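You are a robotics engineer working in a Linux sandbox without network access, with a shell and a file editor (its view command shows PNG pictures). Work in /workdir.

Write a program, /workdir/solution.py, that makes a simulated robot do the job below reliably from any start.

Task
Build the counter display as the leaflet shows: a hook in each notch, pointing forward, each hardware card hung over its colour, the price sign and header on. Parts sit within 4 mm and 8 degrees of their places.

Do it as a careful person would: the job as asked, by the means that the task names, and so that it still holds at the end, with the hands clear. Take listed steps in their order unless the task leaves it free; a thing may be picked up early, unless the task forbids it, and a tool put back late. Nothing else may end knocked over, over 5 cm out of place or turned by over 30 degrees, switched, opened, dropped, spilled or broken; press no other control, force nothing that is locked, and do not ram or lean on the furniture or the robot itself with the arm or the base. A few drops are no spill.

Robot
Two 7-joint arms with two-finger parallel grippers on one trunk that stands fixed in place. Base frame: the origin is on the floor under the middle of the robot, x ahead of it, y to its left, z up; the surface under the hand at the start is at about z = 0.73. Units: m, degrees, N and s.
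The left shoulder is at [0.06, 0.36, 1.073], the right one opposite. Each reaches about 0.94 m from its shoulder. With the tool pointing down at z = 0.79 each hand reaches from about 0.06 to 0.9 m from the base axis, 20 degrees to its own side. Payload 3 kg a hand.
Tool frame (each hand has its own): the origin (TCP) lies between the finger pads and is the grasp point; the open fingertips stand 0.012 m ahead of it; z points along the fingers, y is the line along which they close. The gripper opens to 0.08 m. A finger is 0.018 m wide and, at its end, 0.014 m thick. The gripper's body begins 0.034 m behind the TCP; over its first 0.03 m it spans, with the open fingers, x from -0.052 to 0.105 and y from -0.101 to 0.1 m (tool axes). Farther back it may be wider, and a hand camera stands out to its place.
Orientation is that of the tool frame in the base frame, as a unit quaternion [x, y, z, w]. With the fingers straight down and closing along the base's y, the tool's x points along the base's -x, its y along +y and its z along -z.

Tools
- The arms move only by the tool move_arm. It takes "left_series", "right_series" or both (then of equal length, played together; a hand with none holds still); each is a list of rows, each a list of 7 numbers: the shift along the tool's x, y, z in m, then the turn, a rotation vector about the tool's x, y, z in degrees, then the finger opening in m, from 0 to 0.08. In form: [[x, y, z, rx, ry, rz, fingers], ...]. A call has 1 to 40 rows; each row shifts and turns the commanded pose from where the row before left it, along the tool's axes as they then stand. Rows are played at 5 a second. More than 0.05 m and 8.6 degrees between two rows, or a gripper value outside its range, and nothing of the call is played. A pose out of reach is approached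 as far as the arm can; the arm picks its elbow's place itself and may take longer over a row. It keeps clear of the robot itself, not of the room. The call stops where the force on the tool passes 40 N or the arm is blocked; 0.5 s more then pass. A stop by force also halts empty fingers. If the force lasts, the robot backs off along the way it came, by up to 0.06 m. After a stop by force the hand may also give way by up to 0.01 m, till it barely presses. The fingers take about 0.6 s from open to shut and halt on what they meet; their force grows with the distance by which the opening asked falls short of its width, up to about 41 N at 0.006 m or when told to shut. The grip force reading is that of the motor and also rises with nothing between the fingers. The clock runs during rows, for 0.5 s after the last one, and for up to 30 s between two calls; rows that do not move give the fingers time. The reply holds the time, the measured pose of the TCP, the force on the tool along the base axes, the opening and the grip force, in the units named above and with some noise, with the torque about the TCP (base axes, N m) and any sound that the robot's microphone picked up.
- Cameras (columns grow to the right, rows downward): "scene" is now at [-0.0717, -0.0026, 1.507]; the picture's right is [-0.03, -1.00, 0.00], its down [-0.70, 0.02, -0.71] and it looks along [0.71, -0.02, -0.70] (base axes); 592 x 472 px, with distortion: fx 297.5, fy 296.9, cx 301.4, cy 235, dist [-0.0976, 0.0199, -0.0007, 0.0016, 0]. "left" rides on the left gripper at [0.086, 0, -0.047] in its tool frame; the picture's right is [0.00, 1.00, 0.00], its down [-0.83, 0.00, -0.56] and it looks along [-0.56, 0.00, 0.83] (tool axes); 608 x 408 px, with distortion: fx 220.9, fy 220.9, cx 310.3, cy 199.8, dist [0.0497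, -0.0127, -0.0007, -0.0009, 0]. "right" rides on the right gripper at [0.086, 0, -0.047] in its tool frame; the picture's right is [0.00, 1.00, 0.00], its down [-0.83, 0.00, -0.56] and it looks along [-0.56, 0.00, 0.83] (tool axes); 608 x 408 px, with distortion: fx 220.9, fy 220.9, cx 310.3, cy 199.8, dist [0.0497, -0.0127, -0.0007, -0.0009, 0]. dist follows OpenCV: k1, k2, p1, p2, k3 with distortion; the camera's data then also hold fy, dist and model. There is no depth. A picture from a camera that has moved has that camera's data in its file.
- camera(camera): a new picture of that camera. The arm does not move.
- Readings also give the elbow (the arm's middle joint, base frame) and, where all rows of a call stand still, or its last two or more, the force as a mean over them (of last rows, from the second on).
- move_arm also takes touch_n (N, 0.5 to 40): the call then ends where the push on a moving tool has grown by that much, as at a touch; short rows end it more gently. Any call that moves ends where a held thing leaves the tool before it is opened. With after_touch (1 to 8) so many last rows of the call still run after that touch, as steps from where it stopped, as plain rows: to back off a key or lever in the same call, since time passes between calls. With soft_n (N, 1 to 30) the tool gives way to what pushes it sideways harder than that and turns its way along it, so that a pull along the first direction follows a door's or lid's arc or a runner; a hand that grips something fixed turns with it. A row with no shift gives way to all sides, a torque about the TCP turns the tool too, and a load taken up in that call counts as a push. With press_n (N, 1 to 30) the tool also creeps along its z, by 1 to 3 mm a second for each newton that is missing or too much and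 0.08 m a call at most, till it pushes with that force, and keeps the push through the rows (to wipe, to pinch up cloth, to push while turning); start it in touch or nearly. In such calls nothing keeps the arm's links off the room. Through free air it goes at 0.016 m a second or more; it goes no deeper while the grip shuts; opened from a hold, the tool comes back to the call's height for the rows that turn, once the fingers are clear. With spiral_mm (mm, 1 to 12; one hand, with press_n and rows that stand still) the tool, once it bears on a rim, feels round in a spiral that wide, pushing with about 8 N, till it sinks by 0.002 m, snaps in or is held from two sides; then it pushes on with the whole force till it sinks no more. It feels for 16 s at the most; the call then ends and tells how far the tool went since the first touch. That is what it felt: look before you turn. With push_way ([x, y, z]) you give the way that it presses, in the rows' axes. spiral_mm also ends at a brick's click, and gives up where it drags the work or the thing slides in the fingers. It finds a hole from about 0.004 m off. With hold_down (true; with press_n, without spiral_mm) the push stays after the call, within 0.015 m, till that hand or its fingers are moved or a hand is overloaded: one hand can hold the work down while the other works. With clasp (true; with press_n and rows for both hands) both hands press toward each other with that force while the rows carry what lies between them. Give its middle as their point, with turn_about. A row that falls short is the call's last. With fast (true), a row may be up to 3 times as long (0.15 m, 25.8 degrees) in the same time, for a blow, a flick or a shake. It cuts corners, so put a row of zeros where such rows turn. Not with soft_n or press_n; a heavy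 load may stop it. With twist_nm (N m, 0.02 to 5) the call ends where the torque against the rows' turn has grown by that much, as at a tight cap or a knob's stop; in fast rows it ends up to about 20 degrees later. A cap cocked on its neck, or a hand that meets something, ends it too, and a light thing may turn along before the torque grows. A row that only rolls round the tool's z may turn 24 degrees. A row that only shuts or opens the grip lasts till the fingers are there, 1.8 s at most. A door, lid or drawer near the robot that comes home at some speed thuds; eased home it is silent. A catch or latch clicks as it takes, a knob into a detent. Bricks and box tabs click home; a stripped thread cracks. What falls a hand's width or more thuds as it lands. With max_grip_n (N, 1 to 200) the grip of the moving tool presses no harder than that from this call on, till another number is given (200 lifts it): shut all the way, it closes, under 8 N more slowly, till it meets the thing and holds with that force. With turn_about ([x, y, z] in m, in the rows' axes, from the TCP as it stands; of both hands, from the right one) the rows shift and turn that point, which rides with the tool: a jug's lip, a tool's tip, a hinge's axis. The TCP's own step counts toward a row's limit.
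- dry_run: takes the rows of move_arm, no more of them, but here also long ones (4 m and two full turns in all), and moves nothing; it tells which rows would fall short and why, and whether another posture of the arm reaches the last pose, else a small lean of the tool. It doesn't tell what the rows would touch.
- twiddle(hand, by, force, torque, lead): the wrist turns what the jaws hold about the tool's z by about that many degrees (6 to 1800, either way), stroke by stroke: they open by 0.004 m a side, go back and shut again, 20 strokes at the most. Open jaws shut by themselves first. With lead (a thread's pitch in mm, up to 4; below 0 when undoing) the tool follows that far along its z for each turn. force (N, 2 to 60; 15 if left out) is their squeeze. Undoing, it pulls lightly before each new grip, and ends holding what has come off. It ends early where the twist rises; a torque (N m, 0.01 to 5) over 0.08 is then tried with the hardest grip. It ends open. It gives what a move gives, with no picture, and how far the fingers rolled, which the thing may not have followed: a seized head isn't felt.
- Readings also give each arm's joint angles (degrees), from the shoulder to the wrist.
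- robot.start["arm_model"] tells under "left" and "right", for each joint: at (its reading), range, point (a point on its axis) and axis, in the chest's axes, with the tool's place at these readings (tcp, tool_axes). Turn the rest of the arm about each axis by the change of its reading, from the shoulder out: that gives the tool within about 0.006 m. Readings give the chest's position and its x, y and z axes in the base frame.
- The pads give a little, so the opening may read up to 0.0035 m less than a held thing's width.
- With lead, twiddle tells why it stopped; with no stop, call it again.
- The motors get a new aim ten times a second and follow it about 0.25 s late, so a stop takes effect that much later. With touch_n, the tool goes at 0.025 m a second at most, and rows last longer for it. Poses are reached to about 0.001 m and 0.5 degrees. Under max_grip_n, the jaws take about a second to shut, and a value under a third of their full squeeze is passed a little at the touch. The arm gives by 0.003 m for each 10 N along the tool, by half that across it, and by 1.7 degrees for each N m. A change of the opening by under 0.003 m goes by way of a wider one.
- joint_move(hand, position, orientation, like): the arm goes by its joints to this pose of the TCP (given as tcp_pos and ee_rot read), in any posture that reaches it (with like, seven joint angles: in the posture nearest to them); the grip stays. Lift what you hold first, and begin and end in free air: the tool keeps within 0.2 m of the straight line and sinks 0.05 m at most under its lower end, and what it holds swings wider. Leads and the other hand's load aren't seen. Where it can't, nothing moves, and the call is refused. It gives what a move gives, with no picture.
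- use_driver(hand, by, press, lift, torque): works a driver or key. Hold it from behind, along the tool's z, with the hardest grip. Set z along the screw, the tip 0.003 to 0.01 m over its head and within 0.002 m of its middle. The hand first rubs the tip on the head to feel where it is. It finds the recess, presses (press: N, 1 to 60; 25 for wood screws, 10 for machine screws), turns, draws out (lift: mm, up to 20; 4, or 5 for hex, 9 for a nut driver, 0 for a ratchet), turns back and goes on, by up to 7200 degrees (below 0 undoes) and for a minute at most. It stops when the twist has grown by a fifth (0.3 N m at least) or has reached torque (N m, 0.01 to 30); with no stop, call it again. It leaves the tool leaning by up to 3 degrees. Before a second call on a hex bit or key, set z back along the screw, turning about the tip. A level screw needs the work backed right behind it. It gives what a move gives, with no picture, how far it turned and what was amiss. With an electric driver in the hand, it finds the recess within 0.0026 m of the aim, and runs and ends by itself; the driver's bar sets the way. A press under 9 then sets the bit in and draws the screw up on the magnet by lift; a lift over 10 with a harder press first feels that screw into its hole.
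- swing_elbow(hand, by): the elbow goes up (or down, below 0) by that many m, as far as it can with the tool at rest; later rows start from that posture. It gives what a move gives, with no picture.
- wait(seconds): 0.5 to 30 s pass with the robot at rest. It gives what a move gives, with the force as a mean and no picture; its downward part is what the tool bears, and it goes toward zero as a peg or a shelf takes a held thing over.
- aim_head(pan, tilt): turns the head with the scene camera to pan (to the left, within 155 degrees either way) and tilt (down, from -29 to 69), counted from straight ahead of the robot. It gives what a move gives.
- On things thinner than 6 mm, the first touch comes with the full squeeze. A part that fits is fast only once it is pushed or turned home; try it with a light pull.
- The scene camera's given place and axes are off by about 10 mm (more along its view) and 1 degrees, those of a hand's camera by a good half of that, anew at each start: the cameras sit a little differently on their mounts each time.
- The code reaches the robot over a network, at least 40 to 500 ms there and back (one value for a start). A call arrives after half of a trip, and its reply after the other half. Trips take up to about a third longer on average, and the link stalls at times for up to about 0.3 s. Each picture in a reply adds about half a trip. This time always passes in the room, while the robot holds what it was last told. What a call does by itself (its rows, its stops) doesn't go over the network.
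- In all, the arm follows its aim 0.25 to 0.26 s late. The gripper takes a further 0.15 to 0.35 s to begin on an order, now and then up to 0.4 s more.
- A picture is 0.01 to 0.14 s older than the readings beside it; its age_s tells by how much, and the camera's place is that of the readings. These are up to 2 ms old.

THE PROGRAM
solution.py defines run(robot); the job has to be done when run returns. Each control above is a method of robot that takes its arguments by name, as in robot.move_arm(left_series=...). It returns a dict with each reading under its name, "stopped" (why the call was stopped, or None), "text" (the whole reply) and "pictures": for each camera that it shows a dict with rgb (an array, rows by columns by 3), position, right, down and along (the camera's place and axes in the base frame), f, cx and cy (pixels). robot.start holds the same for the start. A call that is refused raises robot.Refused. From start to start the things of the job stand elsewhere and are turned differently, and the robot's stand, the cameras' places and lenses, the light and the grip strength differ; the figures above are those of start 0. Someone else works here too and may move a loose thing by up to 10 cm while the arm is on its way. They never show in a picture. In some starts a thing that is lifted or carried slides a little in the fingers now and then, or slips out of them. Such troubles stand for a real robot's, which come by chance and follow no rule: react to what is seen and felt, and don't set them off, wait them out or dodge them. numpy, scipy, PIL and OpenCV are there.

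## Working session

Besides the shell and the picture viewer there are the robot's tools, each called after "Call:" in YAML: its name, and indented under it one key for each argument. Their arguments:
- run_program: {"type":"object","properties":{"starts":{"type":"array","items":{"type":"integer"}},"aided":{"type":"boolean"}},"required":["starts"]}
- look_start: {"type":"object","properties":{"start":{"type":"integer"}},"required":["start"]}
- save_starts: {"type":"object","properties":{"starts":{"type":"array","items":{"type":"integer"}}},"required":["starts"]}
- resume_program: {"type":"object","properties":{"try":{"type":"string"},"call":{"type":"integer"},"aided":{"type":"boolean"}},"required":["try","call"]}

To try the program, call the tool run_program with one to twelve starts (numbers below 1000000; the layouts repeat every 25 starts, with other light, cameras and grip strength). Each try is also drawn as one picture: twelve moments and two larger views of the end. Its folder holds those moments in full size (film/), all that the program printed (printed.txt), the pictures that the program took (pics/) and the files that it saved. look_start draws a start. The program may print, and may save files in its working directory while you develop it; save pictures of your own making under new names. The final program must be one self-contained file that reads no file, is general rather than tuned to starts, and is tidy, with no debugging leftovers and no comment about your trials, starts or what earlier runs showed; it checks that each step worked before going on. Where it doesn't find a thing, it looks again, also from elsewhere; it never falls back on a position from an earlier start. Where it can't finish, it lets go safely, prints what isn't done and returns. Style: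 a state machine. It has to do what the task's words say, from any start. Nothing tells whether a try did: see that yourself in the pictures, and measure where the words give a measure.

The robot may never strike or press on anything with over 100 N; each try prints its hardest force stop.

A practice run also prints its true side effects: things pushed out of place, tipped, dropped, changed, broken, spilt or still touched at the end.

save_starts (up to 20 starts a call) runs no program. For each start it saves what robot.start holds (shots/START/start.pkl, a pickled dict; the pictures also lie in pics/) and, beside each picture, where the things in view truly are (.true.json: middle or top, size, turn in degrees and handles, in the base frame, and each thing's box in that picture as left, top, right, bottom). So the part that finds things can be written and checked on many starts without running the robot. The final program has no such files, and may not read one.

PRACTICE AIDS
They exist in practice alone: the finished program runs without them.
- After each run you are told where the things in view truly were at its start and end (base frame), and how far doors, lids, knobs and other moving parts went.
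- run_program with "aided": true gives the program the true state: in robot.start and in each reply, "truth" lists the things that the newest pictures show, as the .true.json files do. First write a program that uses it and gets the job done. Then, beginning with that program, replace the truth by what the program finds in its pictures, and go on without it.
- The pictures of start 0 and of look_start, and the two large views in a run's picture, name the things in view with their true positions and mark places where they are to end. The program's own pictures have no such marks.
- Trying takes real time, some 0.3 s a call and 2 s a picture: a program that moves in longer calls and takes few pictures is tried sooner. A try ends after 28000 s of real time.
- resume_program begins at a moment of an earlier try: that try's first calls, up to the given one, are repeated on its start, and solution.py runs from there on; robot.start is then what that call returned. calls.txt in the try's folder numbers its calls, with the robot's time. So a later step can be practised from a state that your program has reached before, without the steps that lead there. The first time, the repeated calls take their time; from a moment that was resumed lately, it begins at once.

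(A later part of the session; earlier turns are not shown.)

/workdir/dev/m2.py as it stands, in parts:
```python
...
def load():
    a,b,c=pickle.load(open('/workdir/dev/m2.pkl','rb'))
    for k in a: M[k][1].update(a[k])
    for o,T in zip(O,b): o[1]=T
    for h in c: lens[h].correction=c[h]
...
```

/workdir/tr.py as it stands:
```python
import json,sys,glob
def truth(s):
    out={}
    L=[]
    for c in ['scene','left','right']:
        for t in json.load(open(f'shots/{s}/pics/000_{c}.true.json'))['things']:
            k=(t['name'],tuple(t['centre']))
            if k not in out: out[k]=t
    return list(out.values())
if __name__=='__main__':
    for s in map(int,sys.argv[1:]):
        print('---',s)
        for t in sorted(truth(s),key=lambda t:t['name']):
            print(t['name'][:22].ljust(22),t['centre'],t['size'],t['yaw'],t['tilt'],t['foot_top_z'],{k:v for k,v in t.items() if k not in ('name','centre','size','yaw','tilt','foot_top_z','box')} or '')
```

```bash
cd /workdir; cat dev/m2.py; python -c "
import pickle
d=pickle.load(open('dev/m2.pkl','rb'))
print(type(d))
import numpy as np
np.set_printoptions(precision=2,suppress=True)
for x in d if not isinstance(d,dict) else d.items(): print(x)
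" | head -60; python tr.py 0 3
```

```text
from m1 import *
import os
for h,c in pickle.load(open('/workdir/dev/he005.pkl','rb')).items(): lens[h].correction=c
def G(p): return type('P',(),p)
def bar(p):
    g=G(p); b=[box(g.w,g.sy-g.so,(g.z0,g.z1))]
    for s in(-1,1):
        b+=tube(0,s*g.sy,(g.so,g.so),(g.si,g.si),(0,g.sz))
        for n in(g.n1,g.n2):
            for t in(-1,1): b.append(box(g.rw,(s*n+t*g.r0,s*n+t*g.r1),(g.z1,g.rz)))
    return dict(boxes=b)
def header(p):
    g=G(p); b=[box(g.w,g.l,(g.z0,g.z1))]+[box(g.so,(s*g.sy-g.so,s*g.sy+g.so),(0,g.sz)) for s in(-1,1)]
    return dict(boxes=b,lines=[(np.array([s*(g.w+.1),-g.l,g.zs])/1000,np.array([s*(g.w+.1),g.l,g.zs])/1000) for s in(-1,1)])
def post(p):
    g=G(p); return dict(boxes=[box(g.w,g.w,(0,g.z1)),box(g.t,g.t,(g.z1,g.z2)),box(g.t2,g.t2,(g.z2,g.z3))])
def hook(p):
    g=G(p); return dict(boxes=[box(g.o,g.w,(g.z1,g.z2)),box((g.i,g.o),g.w,(g.zb,g.z1)),box((-g.i,-g.o),g.w,(0,g.z1))],rods=[((-g.o,0,g.rz),(-g.x1,0,g.rz1),g.r),((-g.x1,0,g.rz1),(-g.x2,0,g.rz2),g.r)])
def card(p):
    g=G(p); a=np.linspace(0,2*np.pi,13); lines=[]
    for s in(-1,1):
        c=np.c_[np.full(13,s*(g.t+.11)),g.r*np.cos(a),g.hz+g.r*np.sin(a)]/1000
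        lines+=list(zip(c[:-1],c[1:]))+[(np.array([s*(g.t+.11),-g.w,z])/1000,np.array([s*(g.t+.11),g.w,z])/1000) for z in(g.b0,g.b1)]
    return dict(boxes=[box(g.t,g.w,g.l)],lines=lines)
def price(p):
    g=G(p); return dict(boxes=[box(g.t,g.w,(0,g.h))])
P0.update(bx=170,by=440,pz=16,sx=92,sy=152,so=14.5,slx=27,slz=24,pax=57,c1y=-255,c2y=-345,c1x=-10,c2x=87,cz=10,prz=10,ky=67,kz=12)
M={'fix':(fixtures,P0),'bar':(bar,dict(w=7.5,sy=150,so=12,si=6.5,z0=4,z1=20,sz=20,n1=34,n2=102,rw=7.5,r0=10,r1=12.5,rz=24)),
'header':(header,dict(w=3,l=138,z0=18,z1=66,so=12,sy=150,sz=28,zs=22)),'post':(post,dict(w=9,z1=146,t=6,z2=187,t2=4.5,z3=191)),
'hook':(hook,dict(o=10.5,i=8,w=8,z1=21,z2=24,zb=0,rz=3,rz1=3,rz2=7,x1=57,x2=68,r=2)),'card':(card,dict(t=1,w=23,l=46,r=4.5,hz=33,b0=12,b1=22)),'price':(price,dict(t=2,w=35,h=42))}
def hp(c,yaw): return pose(c)@turn(Z,yaw+90)@shift(0.0295,0,-0.012)
def cp(c,yaw): return pose(c)@turn(Z,yaw+90)@turn(Y,-90)
O=[['fix',B,range(30)],['bar',shift(0.665,-0.03,0.748),range(26)],['header',shift(0.6,-0.03,0.74),range(26)],['post',shift(0.825,0.21,0.74),range(30)],['post',shift(0.825,0.29,0.74),range(30)],
['price',shift(0.625,-0.33,0.74),range(17)],['hook',hp((0.665,0.479,0.742),-83),range(22,26)],['hook',hp((0.766,0.297,0.752),-172),range(17,30)],
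['card',pose((0.665,-0.33,0.747))@turn(Z,-177+90)@turn(Y,-90),range(17)]]
def segs(d):
    S=[]
    for m,h in d['boxes']:
        for k in range(3):
            t,u,v=np.roll(np.eye(3),-k,0)
            for su,sv in itertools.product((-1,1),repeat=2):
                c=m+h*(su*u+sv*v); S.append((c-h*t,c+h*t))
    S+=list(d.get('lines',[]))
    r=[0]*len(S)
    for a,b,rr in d.get('rods',[]): S.append((np.array(a)/1000,np.array(b)/1000)); r.append(rr/1000)
    return np.array(S),np.array(r)
def fit(reach,fixlens=False,only=None,fixed=()):
    shapes={k:Shape(**f(p),spacing=0.002 if k!='fix' else 0.004) for k,(f,p) in M.items()}
    idx={};n=12
    for k,(f,p) in M.items():
        for a in p: idx[k,a]=n;n+=1
    o0=n;n+=6*len(O)
    H=np.zeros((n,n));g=np.zeros(n);stat={}
    for oi,(k,T,views) in enumerate(O):
        if only and k not in only: continue
        f,p=M[k]; S,R=segs(f(p)); dS=[];dR=[]
        for a in p:
            s2,r2=segs(f({**p,a:p[a]+1})); dS.append((s2-S)*1000); dR.append((r2-R)*1000)
        dS=np.array(dS);dR=np.array(dR)
        for vi in views:
            v=V[vi]; others=Boxes()
            for oj,(k2,T2,vs) in enumerate(O):
                if oj!=oi: others+=shapes[k2].opaque.carried(T2).grown(-0.0006)
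            pts,tan=v.seen_edges(shapes[k],T,others)
            d=np.linalg.norm(pts-v.eye,axis=1); keep=d<(0.45 if k in('fix','post','header') else 0.3); pts,tan=pts[keep],tan[keep]
            if len(pts)<5: continue
            off,st,J=v.match(pts,tan,reach); w=edge_weights(off,st,reach)
            loc=apply(inv(T),pts); e=S[:,1]-S[:,0]
            fr=np.clip(np.einsum('nsi,si->ns',loc[:,None]-S[:,0],e)/(e**2).sum(1),0,1)
            rel=loc[:,None]-(S[:,0]+fr[...,None]*e); dist=abs(np.linalg.norm(rel,axis=2)-R)+0.01*(1-abs((tan@T[:3,:3])@unit(e).T))
            si=dist.argmin(1); ar=np.arange(len(si)); fr=fr[ar,si][:,None]
            A=np.zeros((len(pts),n)); Jl=J@T[:3,:3]
            dP=dS[:,si,0]*(1-fr)+dS[:,si,1]*fr+dR[:,si][...,None]*unit(rel[ar,si])
            A[:,[idx[k,a] for a in p]]=np.einsum('pni,ni->np',dP,Jl)
            if k!='fix': A[:,o0+6*oi:o0+6*oi+6]=np.c_[Jl,np.cross(loc,Jl)]
            C=v.camera; Jc=J@C[:3,:3]; pc=apply(inv(C),pts); j=0 if L[vi]['hand']=='left' else 6
            if not fixlens: A[:,j:j+6]=-np.c_[Jc,np.cross(pc,Jc)]
            H+=A.T@(A*w[:,None]);g+=A.T@(w*off)
            stat.setdefault(k,[]).append(off[st>1])
    pr=np.full(n,1/0.001**2); 
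    for a in fixed: pr[idx[a]]=1e14
    for oi,(k,T,_) in enumerate(O):
        s=slice(o0+6*oi,o0+6*oi+6); pr[s]=[1e6,1e6,1e6,1e3,1e3,1e3]
        if k in('bar','header','post','price','hook'): pr[o0+6*oi+2]=1e14
        if k in('bar','header','post','hook'): pr[o0+6*oi+3:o0+6*oi+5]=1e12
    pr[3:6]=pr[9:12]=1e3
    x=np.linalg.solve(H+np.diag(pr*0.3),g)
    lens['left'].correction=lens['left'].correction@twist(x[:6]);lens['right'].correction=lens['right'].correction@twist(x[6:12])
    for (k,a),i in idx.items(): M[k][1][a]+=x[i]*1000
    for oi,o in enumerate(O): o[1]=o[1]@twist(x[o0+6*oi:o0+6*oi+6])
    return {k:round(float(np.median(abs(np.concatenate(s)))),3) for k,s in stat.items()}
def show(items,out,cols=3,scale=4,size=(600,450)):
    shapes={k:Shape(**f(p),spacing=0.0015 if k!='fix' else 0.003) for k,(f,p) in M.items()}
    ims=[]
    for vi,c in items:
        bl=Boxes()
        for k,T,_ in O: bl+=shapes[k].opaque.carried(T).grown(-0.0006)
        ims.append(overlay(V[vi],[(shapes[k],T) for k,T,_ in O],scale,(c,*size),blockers=bl))
    mont(ims,cols,out)
def report():
    for k,(f,p) in M.items(): print(k,{a:round(float(b),1) for a,b in p.items()})
    for k,T,_ in O: print(k,untwist(T)*[1000,1000,1000,57.3,57.3,57.3])
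    for h in('left','right'): print(h,untwist(lens[h].correction)*[1000,1000,1000,57.3,57.3,57.3])
def save(): pickle.dump(({k:p for k,(f,p) in M.items()},[o[1] for o in O],{h:l.correction for h,l in lens.items()}),open('/workdir/dev/m2.pkl','wb'))
def load():
    a,b,c=pickle.load(open('/workdir/dev/m2.pkl','rb'))
    for k in a: M[k][1].update(a[k])
    for o,T in zip(O,b): o[1]=T
    for h in c: lens[h].correction=c[h]
if __name__=='__main__':
    for r in(4,4,3,3,2,2): print(r,fit(r,True))
    for r in(2,1.5,1.5,1.2,1.2): print(r,fit(r))
    report();save()
    show([(6,(0.817,-0.18,0.78)),(7,(0.817,-0.18,0.78)),(8,(0.755,-0.03,0.76)),(9,(0.665,-0.15,0.76)),(11,(0.665,-0.15,0.76)),(12,(0.6,-0.17,0.77)),(13,(0.6,-0.17,0.77)),(14,(0.64,-0.33,0.75)),(15,(0.665,-0.33,0.75)),(23,(0.665,0.479,0.742)),(24,(0.665,0.479,0.742)),(28,(0.825,0.25,0.9))],'/workdir/v/a.png')
<class 'tuple'>
{'fix': {'bx': np.float64(169.47137941724313), 'by': np.float64(439.7118990104825), 'bt': np.float64(10.704625634135166), 'px0': np.float64(8.311194031441977), 'px1': np.float64(116.02838518401491), 'py': np.float64(169.08547747304047), 'pz': np.float64(15.982368947326712), 'so': np.float64(13.990571757302433), 'si': np.float64(11.366767173885016), 'sz': np.float64(52.129914149457534), 'sx': np.float64(85.8779067054379), 'sy': np.float64(150.45848182717938), 'slx': np.float64(25.048522812460625), 'slox': np.float64(5.540696961330019), 'sloy': np.float64(39.61809006916231), 'slix': np.float64(3.6934503921278994), 'sliy': np.float64(37.675636944578706), 'slz': np.float64(23.678341194999764), 'pax': np.float64(55.9473988080876), 'paw': np.float64(11.374487216340542), 'pal': np.float64(21.411926465492908), 'pa1': np.float64(33.95894302398509), 'pa2': np.float64(102.13063495840865), 'ho': np.float64(17.651775735592626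), 'hi': np.float64(11.81600174952415), 'hz': np.float64(22.388503581009104), 'hx': np.float64(100.64969925502471), 'h1': np.float64(239.69231611169704), 'h2': np.float64(319.7644163373478), 'c1x': np.float64(-11.92692386648503), 'c2x': np.float64(83.61179829002035), 'c1y': np.float64(-255.4700396907069), 'c2y': np.float64(-344.444082318132), 'cox': np.float64(4.174331479812101), 'coy': np.float64(28.73405887696159), 'cix': np.float64(0.01391927229770985), 'ciy': np.float64(24.087143333549708), 'cz': np.float64(10.812930153236275), 'prx': np.float64(-101.60615341234725), 'pry': np.float64(-300.67079163921767), 'prox': np.float64(4.8258250311440865), 'proy': np.float64(40.85634243545713), 'prix': np.float64(0.04595565041938256), 'priy': np.float64(36.88250767956088), 'prz': np.float64(10.28130209024783), 'kx': np.float64(-59.33695431650117), 'kw': np.float64(24.791385647962066), 'ky': np.float64(68.22837368051627), 'kl': np.float64(4.690262572181278), 'kz': np.float64(7.720159459350879)}, 'bar': {'w': np.float64(7.068214561218819), 'sy': np.float64(150.13144102666075), 'so': np.float64(12.041887982672078), 'si': np.float64(6.382220286491742), 'z0': np.float64(1.3440291540779608), 'z1': np.float64(20.31589792184651), 'sz': np.float64(20.627260279774575), 'n1': np.float64(34.000677798417925), 'n2': np.float64(101.54645888399706), 'rw': np.float64(7.423234483903744), 'r0': np.float64(11.62724772615242), 'r1': np.float64(12.042347044637651), 'rz': np.float64(23.19989761840335)}, 'header': {'w': np.float64(2.8767623306815673), 'l': np.float64(137.40200761793304), 'z0': np.float64(16.995447987116613), 'z1': np.float64(66.18716585934845), 'so': np.float64(11.658172677794541), 'sy': np.float64(150.07582920921976), 'sz': np.float64(30.12095591749832), 'zs': np.float64(17.19291888288742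)}, 'post': {'w': np.float64(8.871788102895877), 'z1': np.float64(144.76956026215325), 't': np.float64(5.94047491527662), 'z2': np.float64(187.74105617395568), 't2': np.float64(5.301250638216126), 'z3': np.float64(190.70371643532366)}, 'hook': {'o': np.float64(10.343182037784457), 'i': np.float64(9.818782791257506), 'w': np.float64(8.138105773306316), 'z1': np.float64(21.83639218507063), 'z2': np.float64(24.59747075221178), 'zb': np.float64(0.8208214472736594), 'rz': np.float64(3.399220723060417), 'rz1': np.float64(3.206229003275783), 'rz2': np.float64(8.777512157643057), 'x1': np.float64(59.575674691061934), 'x2': np.float64(67.22099629160908), 'r': np.float64(0.5322375381609956)}, 'card': {'t': np.float64(-0.10862232587254769), 'w': np.float64(23.18601886449371), 'l': np.float64(45.86335445120137), 'r': np.float64(5.260800493735789), 'hz': np.float64(32.12948254362124), 'b0': np.float64(13.961794331835636), 'b1': np.float64(22.965190484272682)}, 'price': {'t': np.float64(2.158091822656068), 'w': np.float64(35.17778538353432), 'h': np.float64(42.408897542970735)}}
[array([[ 1.  ,  0.  ,  0.  ,  0.72],
       [ 0.  ,  1.  ,  0.  , -0.03],
       [ 0.  ,  0.  ,  1.  ,  0.74],
       [ 0.  ,  0.  ,  0.  ,  1.  ]]), array([[ 1.  , -0.  , -0.  ,  0.67],
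       [ 0.  ,  1.  ,  0.  , -0.03],
       [ 0.  , -0.  ,  1.  ,  0.75],
       [ 0.  ,  0.  ,  0.  ,  1.  ]]), array([[ 1.  , -0.  , -0.  ,  0.6 ],
       [ 0.  ,  1.  , -0.  , -0.03],
       [ 0.  ,  0.  ,  1.  ,  0.74],
       [ 0.  ,  0.  ,  0.  ,  1.  ]]), array([[ 1.  , -0.  , -0.  ,  0.83],
       [ 0.  ,  1.  ,  0.  ,  0.21],
       [ 0.  , -0.  ,  1.  ,  0.74],
       [ 0.  ,  0.  ,  0.  ,  1.  ]]), array([[ 1.  ,  0.01, -0.  ,  0.83],
       [-0.01,  1.  , -0.  ,  0.29],
       [ 0.  ,  0.  ,  1.  ,  0.74],
       [ 0.  ,  0.  ,  0.  ,  1.  ]]), array([[ 1.  ,  0.  , -0.  ,  0.63],
       [-0.  ,  1.  , -0.  , -0.33],
       [ 0.  ,  0.  ,  1.  ,  0.74],
       [ 0.  ,  0.  ,  0.  ,  1.  ]]), array([[ 0.99, -0.13, -0.  ,  0.69],
       [ 0.13,  0.99, -0.  ,  0.48],
       [ 0.  ,  0.  ,  1.  ,  0.73],
       [ 0.  ,  0.  ,  0.  ,  1.  ]]), array([[ 0.07,  1.  , -0.  ,  0.77],
       [-1.  ,  0.07,  0.  ,  0.27],
       [ 0.  ,  0.  ,  1.  ,  0.74],
       [ 0.  ,  0.  ,  0.  ,  1.  ]]), array([[ 0.01,  1.  , -0.05,  0.67],
       [-0.  ,  0.05,  1.  , -0.33],
       [ 1.  , -0.01,  0.  ,  0.75],
       [ 0.  ,  0.  ,  0.  ,  1.  ]])]
{'left': array([[ 1.  ,  0.01, -0.01, -0.  ],
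       [-0.01,  1.  , -0.01, -0.  ],
       [ 0.01,  0.01,  1.  , -0.02],
       [ 0.  ,  0.  ,  0.  ,  1.  ]]), 'right': array([[ 1.  , -0.  ,  0.  ,  0.01],
       [ 0.  ,  1.  , -0.01,  0.01],
       [-0.  ,  0.01,  1.  , -0.01],
       [ 0.  ,  0.  ,  0.  ,  1.  ]]), 'scene': array([[1., 0., 0., 0.],
       [0., 1., 0., 0.],
       [0., 0., 1., 0.],
       [0., 0., 0., 1.]])}
--- 0
blue hardware card     [0.703, -0.453, 0.748] [0.046, 0.014, 0.092] 117.0 88 [0.738, 0.759] 
counter display board  [0.725, -0.03, 0.746] [0.88, 0.34, 0.032] -90.0 0 [0.73, 0.762] 
display crossbar       [0.665, -0.03, 0.76] [0.324, 0.024, 0.024] -90.0 0 [0.748, 0.772] 
display hook           [0.699, 0.174, 0.752] [0.016, 0.08, 0.025] 86.0 0 [0.739, 0.764] 
display hook           [0.886, 0.303, 0.752] [0.016, 0.08, 0.025] -176.0 0 [0.739, 0.764] 
display hook           [0.661, 0.363, 0.752] [0.016, 0.08, 0.025] -132.0 0 [0.739, 0.764] 
display hook           [0.836, 0.397, 0.752] [0.016, 0.08, 0.025] 108.0 0 [0.739, 0.764] 
display plinth         [0.787, -0.03, 0.766] [0.34, 0.11, 0.052] -90.0 0 [0.74, 0.792] 
display post           [0.825, 0.21, 0.835] [0.018, 0.018, 0.191] -90.0 0 [0.74, 0.931] 
display post           [0.825, 0.29, 0.835] [0.018, 0.018, 0.191] -90.0 0 [0.74, 0.931] 
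green hardware card    [0.855, -0.368, 0.747] [0.046, 0.014, 0.092] 171.0 90 [0.74, 0.754] 
header sign            [0.544, 0.103, 0.768] [0.324, 0.024, 0.066] -86.0 2 [0.73, 0.807] 
price sign             [0.625, -0.33, 0.761] [0.07, 0.004, 0.042] -90.0 0 [0.74, 0.782] 
red hardware card      [0.92, -0.284, 0.739] [0.046, 0.014, 0.092] -32.0 88 [0.729, 0.75] 
yellow hardware card   [0.667, -0.393, 0.747] [0.046, 0.014, 0.092] 175.0 90 [0.74, 0.754] 
--- 3
blue hardware card     [0.665, -0.33, 0.747] [0.046, 0.014, 0.092] -177.0 90 [0.74, 0.754] 
counter display board  [0.725, -0.03, 0.746] [0.88, 0.34, 0.032] -90.0 0 [0.73, 0.762] 
display crossbar       [0.665, -0.03, 0.76] [0.324, 0.024, 0.024] -90.0 0 [0.748, 0.772] 
display hook           [0.766, 0.297, 0.752] [0.016, 0.08, 0.025] -172.0 0 [0.739, 0.764] 
display hook           [0.665, 0.479, 0.742] [0.016, 0.08, 0.025] -83.0 0 [0.729, 0.754] 
display hook           [0.887, 0.476, 0.742] [0.016, 0.08, 0.025] 80.0 0 [0.729, 0.754] 
display hook           [0.515, 0.172, 0.738] [0.016, 0.08, 0.025] -39.0 90 [0.73, 0.746] 
display plinth         [0.787, -0.03, 0.766] [0.34, 0.11, 0.052] -90.0 0 [0.74, 0.792] 
display post           [0.825, 0.21, 0.835] [0.018, 0.018, 0.191] -90.0 0 [0.74, 0.931] 
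display post           [0.825, 0.29, 0.835] [0.018, 0.018, 0.191] -90.0 0 [0.74, 0.931] 
green hardware card    [0.892, -0.424, 0.747] [0.046, 0.014, 0.092] 155.0 90 [0.74, 0.754] 
header sign            [0.6, -0.03, 0.773] [0.324, 0.024, 0.066] -90.0 0 [0.74, 0.806] 
price sign             [0.625, -0.33, 0.761] [0.07, 0.004, 0.042] -90.0 0 [0.74, 0.782] 
red hardware card      [0.55, -0.371, 0.746] [0.046, 0.014, 0.092] 118.0 78 [0.727, 0.765] 
yellow hardware card   [0.867, -0.276, 0.747] [0.046, 0.014, 0.092] 21.0 90 [0.74, 0.754] 
```

View /workdir/start0/pics/000_scene.png

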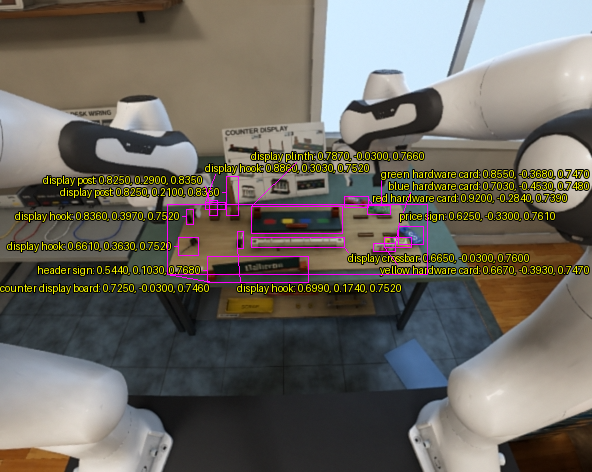

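```bash
cd /workdir; ls runs runs/005_start3 runs/005_start3/pics | head -90; ls v | head -80; cat mon.py
```

```text
runs:
002_start1
004_start3
005_start1
005_start3

runs/005_start3:
calls.txt
film
film.png
log.pkl
pics
printed.txt
solution.py

runs/005_start3/pics:
000_left.json
000_left.png
000_right.json
000_right.png
000_scene.json
000_scene.png
014_right.json
014_right.png
016_right.json
016_right.png
019_right.json
019_right.png
021_right.json
021_right.png
024_right.json
024_right.png
026_right.json
026_right.png
029_right.json
029_right.png
031_right.json
031_right.png
034_right.json
034_right.png
036_right.json
036_right.png
039_right.json
039_right.png
041_right.json
041_right.png
044_right.json
044_right.png
046_right.json
046_right.png
049_right.json
049_right.png
051_right.json
051_right.png
054_right.json
054_right.png
058_left.json
058_left.png
060_left.json
060_left.png
062_left.json
062_left.png
065_left.json
065_left.png
068_left.json
068_left.png
070_left.json
070_left.png
073_left.json
073_left.png
075_left.json
075_left.png
078_left.json
078_left.png
081_left.json
081_left.png
084_left.json
084_left.png
087_left.json
087_left.png
090_left.json
090_left.png
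095_right.json
095_right.png
097_right.json
097_right.png
100_right.json
100_right.png
101_scene.json
101_scene.png
a.png
b.png
c.png
d00.png
d01.png
d02.png
d03.png
d04.png
d05.png
d06.png
d07.png
d08.png
d09.png
d10.png
d11.png
d12.png
d13.png
d14.png
d15.png
d16.png
d17.png
d18.png
d19.png
d20.png
d21.png
d22.png
d23.png
d24.png
d25.png
d26.png
d27.png
d28.png
d29.png
d30.png
d31.png
d32.png
d33.png
d34.png
d35.png
import sys,cv2,numpy as np
# mon.py out cols scale rot files...
out,cols,s,rot=sys.argv[1],int(sys.argv[2]),float(sys.argv[3]),int(sys.argv[4])
ims=[]
for f in sys.argv[5:]:
    im=cv2.imread(f)
    if rot: im=im[::-1,::-1]
    im=cv2.resize(im,None,fx=s,fy=s,interpolation=cv2.INTER_CUBIC)
    cv2.putText(im,f.split('/')[-1],(4,14),0,0.5,(0,255,255),1)
    ims.append(im)
H=max(i.shape[0] for i in ims);W=max(i.shape[1] for i in ims)
ims=[np.pad(i,((0,H-i.shape[0]),(0,W-i.shape[1]),(0,0))) for i in ims]
while len(ims)%cols: ims.append(np.zeros_like(ims[0]))
cv2.imwrite(out,np.vstack([np.hstack(ims[i:i+cols]) for i in range(0,len(ims),cols)]))
```

```bash
cd /workdir; python mon.py v/a.png 3 1 1 runs/005_start3/pics/{014,019,024,029,034,039,044,049,054}_right.png; python mon.py v/b.png 3 1 1 runs/005_start3/pics/{058,062,068,073,075,078,081,084,090}_left.png
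```

```text
(no output)
```

View /workdir/v/a.png

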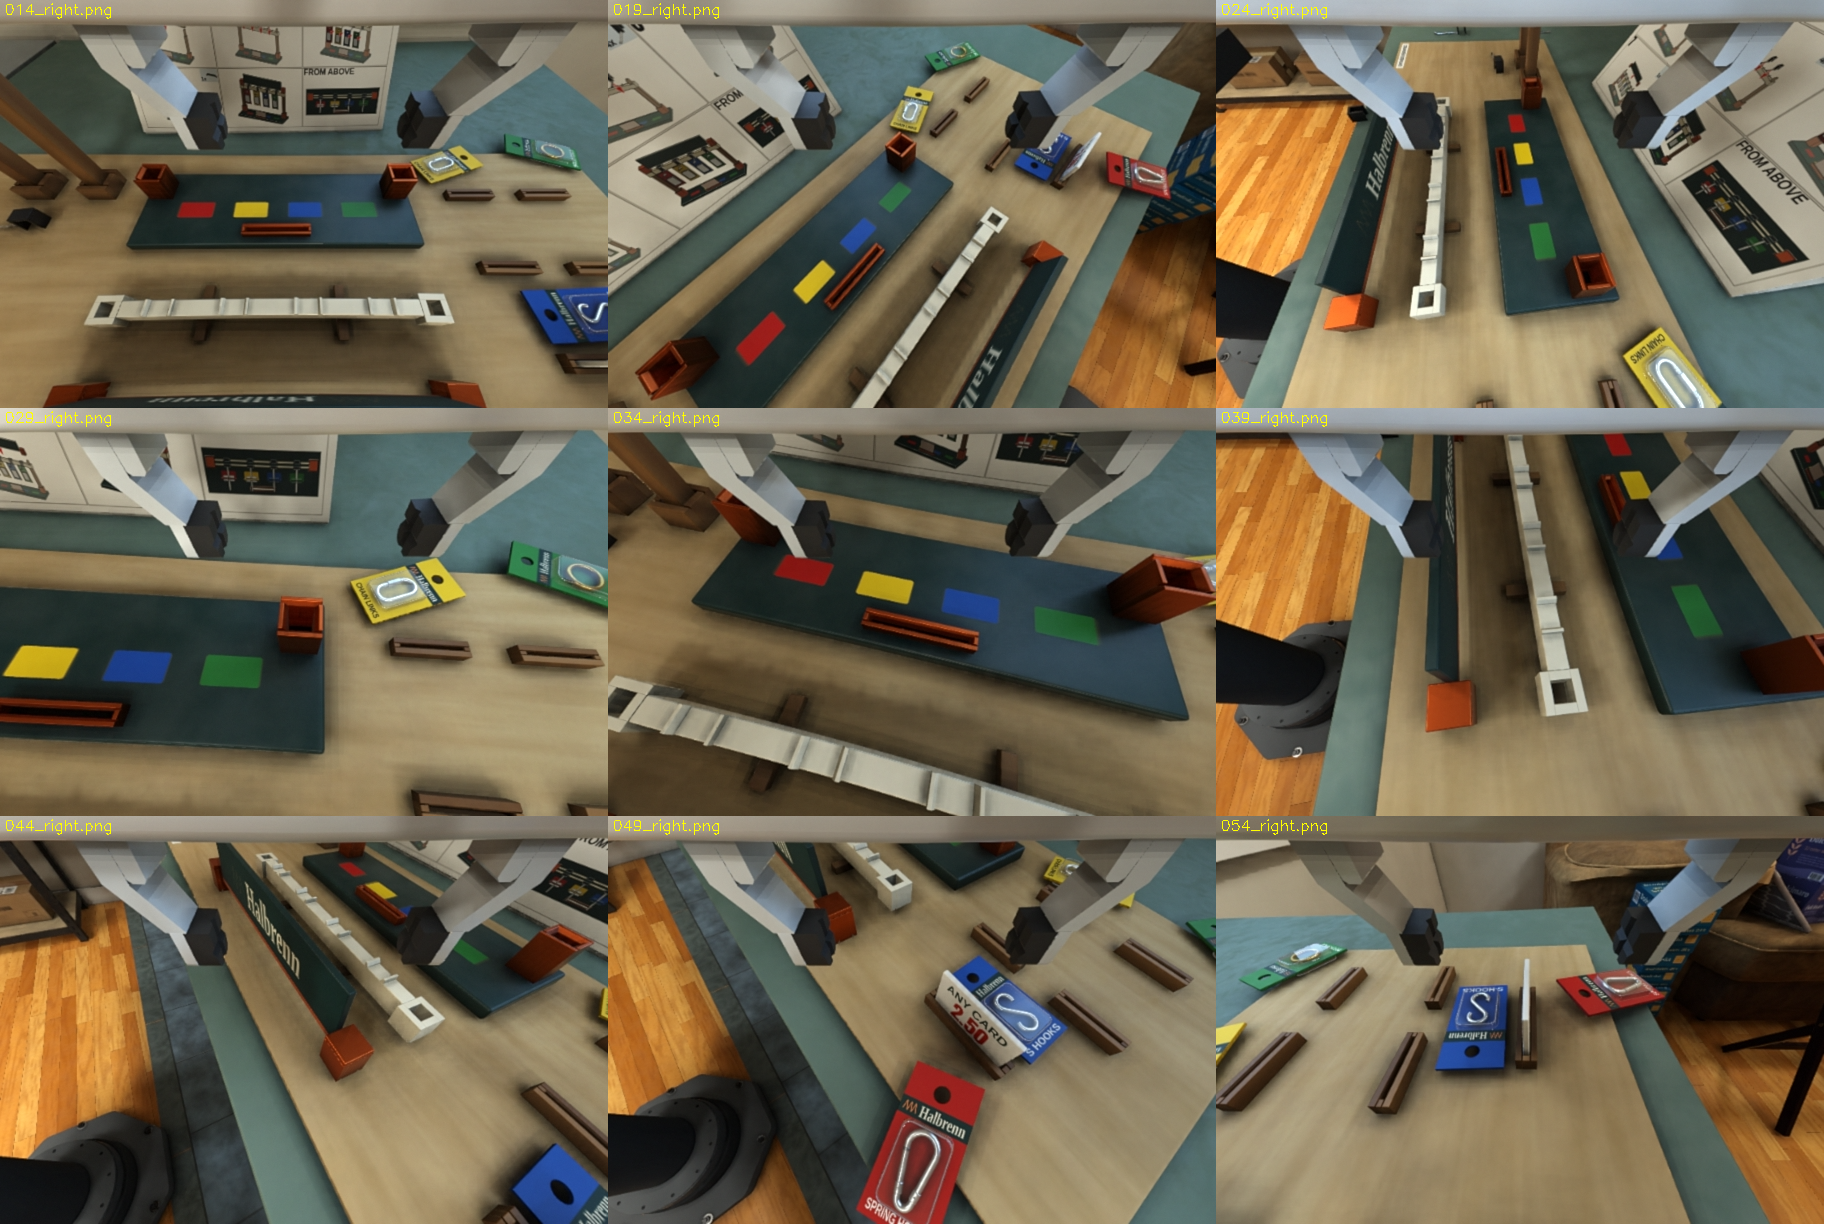

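View /workdir/v/b.png

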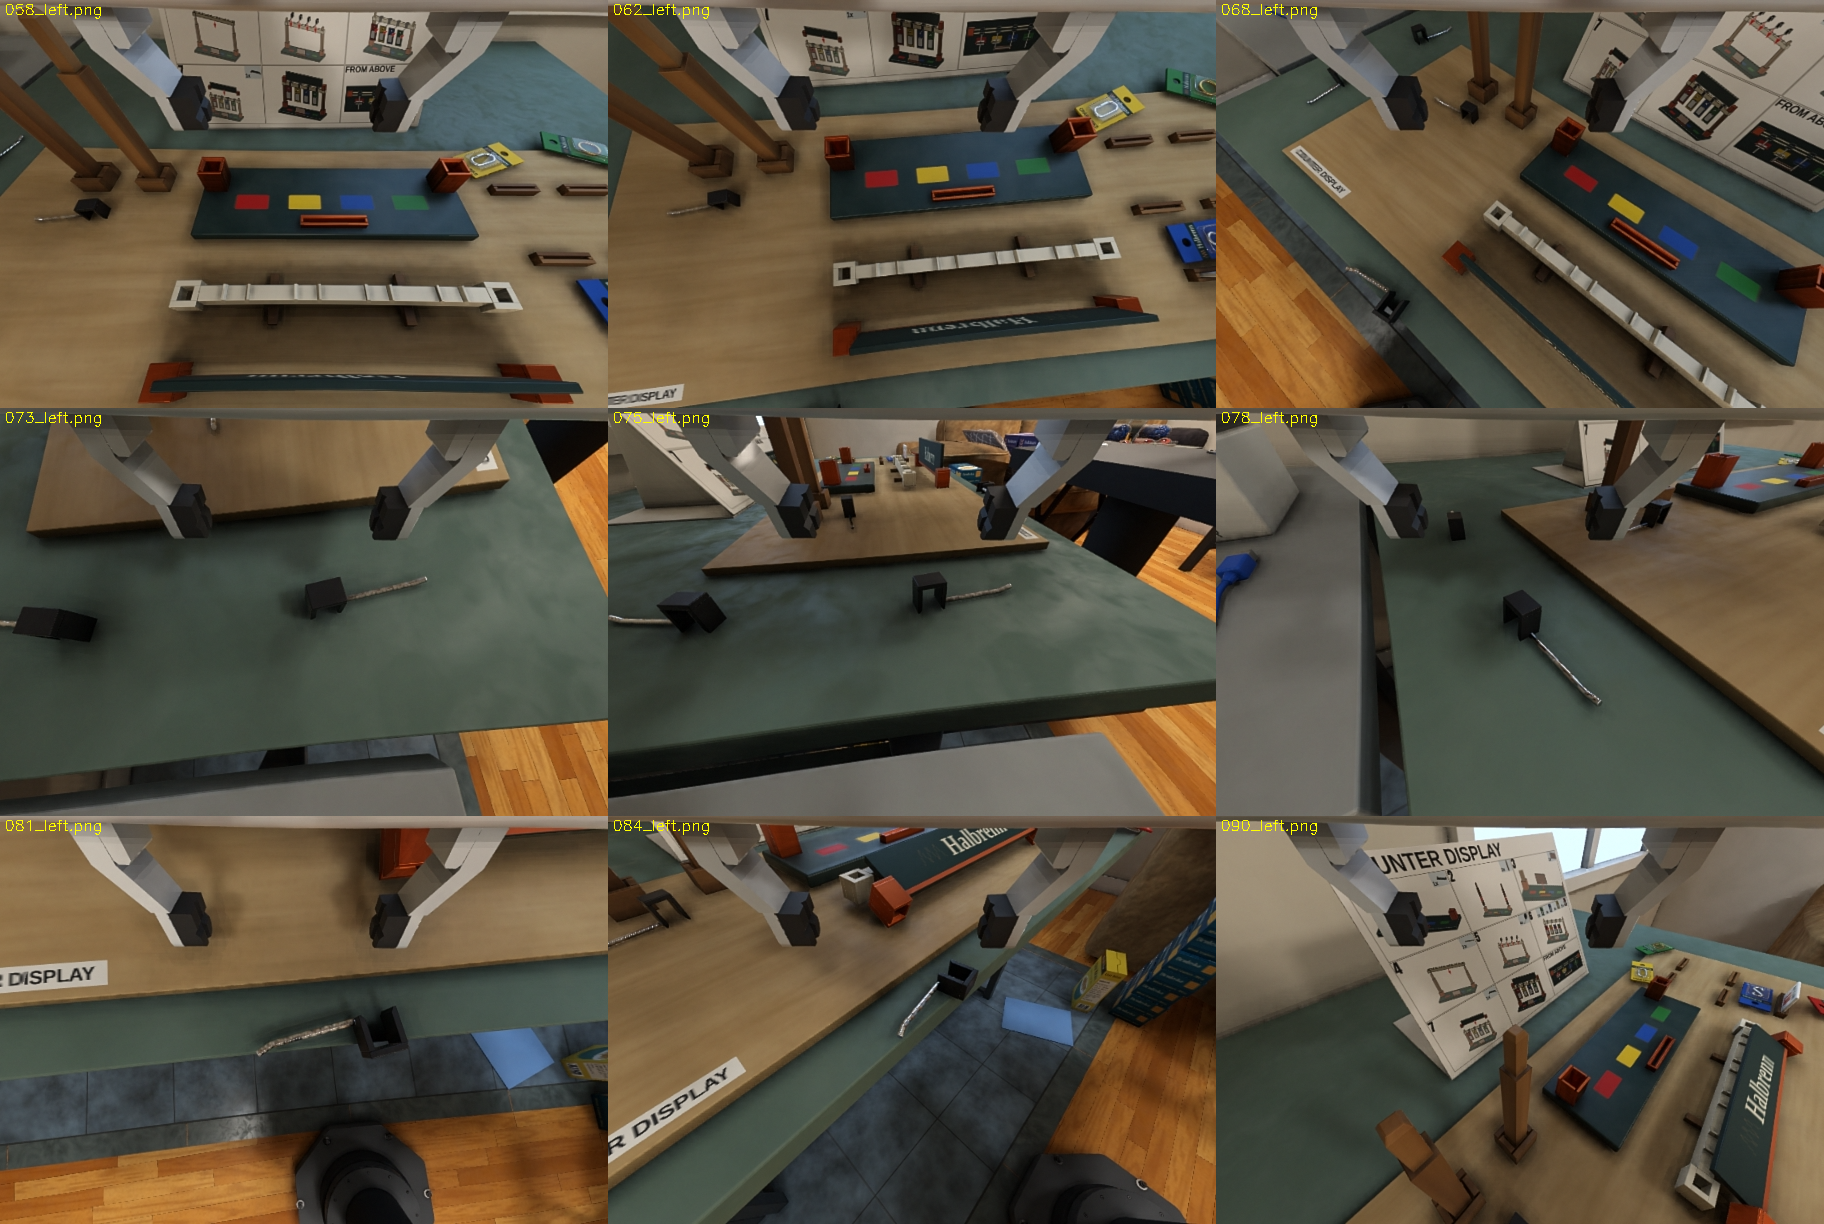

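```bash
cd /workdir; python - <<'E'
import pickle,numpy as np
np.set_printoptions(precision=3,suppress=True,linewidth=150)
st=pickle.load(open('shots/3/start.pkl','rb'))
for h in('left','right'):
    m=st['arm_model'][h]; print(h,{k:np.array(v).round(3).tolist() for k,v in m.items()})
print(st.keys())
E
cat runs/005_start3/printed.txt | cut -c1-220 | grep -v snap | head -40; python mon.py v/a.png 5 0.62 0 $(for i in $(seq 0 24); do echo shots/$i/pics/000_scene.png; done)
```

```text
go right t=1.4 real 1.2 err [0.6 0.9 1.8] [ 0.12 -0.1   0.13] None [10.8, 11.3, 5.9, 122.9, -1.8, 45.7, 7.9] F [-1.0, 0.3, 0.4] w 0.0798 0.1
wait right t=2.6 real 0.9 err [0.4 0.7 1.7] [0.11 0.01 0.02] None [10.8, 11.3, 5.9, 122.8, -1.7, 46.0, 7.8] F [0.0, 0.3, 1.0] w 0.0798 0.1
wait right t=3.9 real 0.9 err [0.4 0.7 1.6] [0.11 0.01 0.02] None [10.8, 11.3, 5.9, 122.8, -1.7, 46.0, 7.8] F [0.9, 0.9, 0.9] w 0.0798 0.1
go right t=4.8 real 0.9 err [0.4 0.7 1.6] [0.11 0.01 0.02] None [10.8, 11.3, 5.9, 122.8, -1.7, 46.0, 7.8] F [0.3, 0.1, 0.0] w 0.0798 0.1
go right t=5.7 real 0.7 err [0.1 0.5 0.9] [0.11 0.01 0.02] None [10.8, 11.6, 5.9, 122.6, -1.8, 45.9, 7.8] F [-0.2, -0.8, 1.2] w 0.0798 0.1
go right t=6.6 real 1.5 err [0.1 0.  0.9] [0.11 0.01 0.02] None [10.8, 11.6, 5.9, 122.7, -1.8, 45.9, 7.8] F [-0.2, 0.1, -0.2] w 0.0798 0.1
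go right t=7.5 real 0.7 err [0.1 0.  1.3] [0.11 0.01 0.02] None [10.8, 11.6, 5.9, 122.7, -1.8, 45.9, 7.8] F [0.2, -0.1, 1.3] w 0.0798 0.0
jm right t=9.2 real 1.2 err [0.2 0.  0.4] [-0.01  0.09 -0.11] None [15.0, 18.3, -1.1, 118.6, -8.9, 35.1, 40.7] F [-0.7, -0.3, 0.6] w 0.0798 0.0
     like [ 14.6  18.4  -0.7 118.6  -9.3  35.   41.2]
t: 9.2
left_tcp_pos: [0.571, 0.2702, 1.0489]
left_ee_rot: [0.0, 1.0, 0.0, 0.0]
left_ft_force: [-0.3, -0.1, -0.7]
left_ft_torque: [-0.03, -0.02, -0.03]
left_grip_width: 0.0799
left_grasp_force: 0.1
left_joint angles: [4.0, -3.6, 5.9, 126.2, 0.4, 57.4, 9.6]
left_elbow: [0.1213, 0.3497, 1.3946]
right_tcp_pos: [0.6602, -0.22, 0.9304]
right_ee_rot: [0.172, 0.981, -0.015, 0.085]
right_ft_force: [-0.7, -0.3, 0.6]
right_ft_torque: [0.0, -0.03, 0.0]
right_grip_width: 0.0798
right_grasp_force: 0.0
right_joint angles: [15.0, 18.3, -1.1, 118.6, -8.9, 35.1, 40.7]
right_elbow: [0.234, -0.316, 1.3457]
chest position: [-0.0001, -0.0001, 1.0732]
chest axes: [[1.0, 0.0, 0.0], [0.0, 1.0, -0.0001], [0.0, 0.0001, 1.0]]
head pan, tilt: [3.7, 43.6]
wait right t=10.4 real 0.9 err [-0.1  0.1  0.1] [-0.02  0.1  -0.24] None [15.0, 18.3, -1.1, 118.7, -8.9, 35.1, 40.6] F [0.1, 0.1, -0.3] w 0.0798 0.1
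go right t=11.3 real 0.8 err [0.  0.1 0. ] [-0.02  0.1  -0.24] None [15.0, 18.3, -1.1, 118.7, -8.9, 35.1, 40.6] F [-0.1, 0.5, -0.1] w 0.0798 0.1
tcp [ 0.709 -0.06   0.935]
go right t=13.2 real 2.3 err [ 0.5 -1.2 -0.4] [ 0.11  0.34 -0.  ] None [19.0, 37.7, 7.3, 84.2, -5.3, 58.7, 27.6] F [0.8, -0.3, 0.6] w 0.0798 0.0
tcp [ 0.734 -0.115  0.935]
go right t=15.8 real 1.4 err [ 1.  -1.  -0.8] [-0.1  -0.05 -0.05] None [8.4, 39.0, 14.9, 83.3, -10.8, 59.2, -24.4] F [0.3, -0.9, 0.1] w 0.0798 0.0
tcp [ 0.725 -0.101  0.944]
go right t=19.6 real 2.8 err [0.4 0.5 0.9] [-0.22 -0.15  0.08] None [17.9, 38.8, 1.6, 80.0, 9.1, 64.9, 65.2] F [0.3, 1.0, 0.3] w 0.0798 0.0
tcp [ 0.761 -0.11   0.928]
go right t=22.1 real 1.7 err [-6.   0.7  1.5] [-1.87 -1.32  6.66] None [15.9, 68.9, 6.2, 27.3, 1.8, 101.0, 26.0] F [-0.1, -0.3, -0.4] w 0.0798 0.0
tcp [ 0.76  -0.15   0.918]Traceback (most recent call last):
  File "<stdin>", line 5, in <module>
numpy._core._exceptions._UFuncOutputCastingError: Cannot cast ufunc 'multiply' output from dtype('float64') to dtype('bool') with casting rule 'same_kind'
```

```bash
cd /workdir; python - <<'E'
import pickle,numpy as np
st=pickle.load(open('shots/3/start.pkl','rb'))
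for h in('left','right'):
    print(h,st['arm_model'][h])
print(list(st.keys()))
E
sed -n 40,75p runs/005_start3/printed.txt | cut -c1-200 | grep -v snap
```

```text
left {'at': [3.96, -3.58, 5.93, 126.19, 0.44, 57.37, 9.62], 'range': [[-164.0, 164.0], [-99.0, 99.0], [-164.0, 164.0], [6.0, 174.0], [-164.0, 164.0], [-33.0, 179.0], [-209.0, 119.0]], 'point': [[0.06, 0.36, 0.0], [0.06, 0.36, 0.0], [0.0403, 0.3614, 0.3154], [0.1214, 0.3472, 0.3205], [0.484, 0.2849, 0.1829], [0.484, 0.2849, 0.1829], [0.5708, 0.2702, 0.0759]], 'axis': [[0.0, 0.0, -1.0], [0.069, 0.9976, 0.0], [0.0622, -0.0043, -0.9981], [0.1716, 0.9851, 0.0064], [-0.8302, 0.1411, 0.5393], [0.1676, 0.9859, 0.0], [0.0, -0.0001, 1.0]], 'slides': [False, False, False, False, False, False, False], 'tcp': [0.5708, 0.2702, -0.0241], 'tool_axes': [[-1.0, 0.0004, 0.0], [0.0004, 1.0, 0.0001], [0.0, 0.0001, -1.0]]}
right {'at': [10.05, 6.34, 4.56, 108.83, -0.56, 64.85, 14.84], 'range': [[-164.0, 164.0], [-99.0, 99.0], [-164.0, 164.0], [6.0, 174.0], [-164.0, 164.0], [-33.0, 179.0], [-209.0, 119.0]], 'point': [[0.06, -0.36, 0.0], [0.06, -0.36, 0.0], [0.0944, -0.3539, 0.3141], [0.1737, -0.3332, 0.305], [0.5438, -0.2361, 0.2165], [0.5438, -0.2361, 0.2165], [0.6289, -0.2136, 0.1095]], 'axis': [[0.0, 0.0, 1.0], [-0.1745, 0.9847, 0.0], [0.1087, 0.0193, 0.9939], [-0.2517, 0.9678, 0.0088], [0.8751, 0.2315, -0.4249], [-0.2557, 0.9668, 0.0], [0.0001, 0.0, -1.0]], 'slides': [False, False, False, False, False, False, False], 'tcp': [0.6289, -0.2136, 0.0095], 'tool_axes': [[-1.0, 0.0005, -0.0001], [0.0005, 1.0, 0.0], [0.0001, 0.0, -1.0]]}
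['stopped', 'text', 't', 'left_tcp_pos', 'left_ee_rot', 'left_ft_force', 'left_ft_torque', 'left_grip_width', 'left_grasp_force', 'left_joint angles', 'left_elbow', 'right_tcp_pos', 'right_ee_rot', 'right_ft_force', 'right_ft_torque', 'right_grip_width', 'right_grasp_force', 'right_joint angles', 'right_elbow', 'chest position', 'chest axes', 'head pan, tilt', 'pictures', 'arm_model']
tcp [ 0.761 -0.11   0.928]
go right t=22.1 real 1.7 err [-6.   0.7  1.5] [-1.87 -1.32  6.66] None [15.9, 68.9, 6.2, 27.3, 1.8, 101.0, 26.0] F [-0.1, -0.3, -0.4] w 0.0798 0.0
tcp [ 0.76  -0.15   0.918]
go right t=25.8 real 2.6 err [-11.2   1.1   2.2] [1.46 0.81 7.22] None [3.0, 40.4, 18.5, 84.1, -15.8, 56.9, -57.0] F [0.8, -0.7, -1.1] w 0.0798 0.1
tcp [ 0.642 -0.14   0.911]
go right t=29.0 real 2.1 err [-8.8 15.8 -0.6] [ 3.38 -1.31  6.41] None [22.0, 19.2, -0.5, 126.4, -15.9, 14.0, 23.3] F [0.4, -0.3, 0.1] w 0.0798 0.0
tcp [ 0.848 -0.176  0.847]
go right t=31.7 real 2.1 err [-27.2  -7.8   6.3] [-0.39 -2.95  6.65] None [11.9, 73.3, 3.3, 31.0, -2.6, 82.7, 10.1] F [-0.1, 0.7, 0.3] w 0.0798 0.1
tcp [ 0.826 -0.178  0.852]
go right t=34.3 real 2.2 err [-26.3  -4.8   6.5] [ 4.   -1.54  5.94] None [0.9, 48.4, 15.0, 82.5, -8.0, 39.9, -38.1] F [0.0, 0.6, -0.3] w 0.0798 0.0
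tcp [ 0.769 -0.025  0.836]
go right t=37.0 real 2.1 err [-7.6  2.3  1.8] [ 0.25 -2.74  6.57] None [24.0, 72.9, 4.8, 34.1, -4.4, 80.4, 13.2] F [-0.2, -0.6, 0.0] w 0.0798 0.0
tcp [ 0.706 -0.15   0.826]
low!
go right t=39.1 real 1.6 err [-19.8   8.6  -2.9] [-2.96 -3.23  5.74] None [12.4, 54.3, 5.9, 69.9, 5.6, 80.8, 21.3] F [-0.2, 1.1, 0.4] w 0.0798 0.0
tcp [ 0.665 -0.131  0.836]
go right t=42.8 real 2.6 err [-18.7  12.6  -2.6] [1.84 0.4  6.83] None [11.9, 35.6, 13.5, 104.8, -25.8, 45.8, -41.2] F [0.6, -0.1, 0.2] w 0.0798 0.1
tcp [ 0.661 -0.151  0.855]
go right t=46.2 real 2.2 err [-22.7  13.6  -2.3] [ 0.72 -2.93  6.56] None [17.2, 28.7, 4.2, 113.9, -6.1, 34.9, 22.2] F [-1.0, 0.7, 0.4] w 0.0798 0.0
tcp [ 0.601 -0.178  0.847]
go right t=49.0 real 2.1 err [-24.   21.6  -5.5] [ 3.17 -0.72  6.75] None [5.8, 22.7, 14.9, 127.8, -15.7, 28.3, -30.1] F [0.5, -0.1, -0.3] w 0.0798 0.0
tcp [ 0.582 -0.186  0.853]
go right t=51.6 real 1.8 err [-26.1  23.2  -5.6] [ 2.36 -2.88  6.37] None [20.3, 17.5, 0.1, 138.7, -13.8, 11.3, 20.1] F [-0.2, 0.4, -0.1] w 0.0798 0.1
tcp [ 0.633 -0.317  0.836]
```

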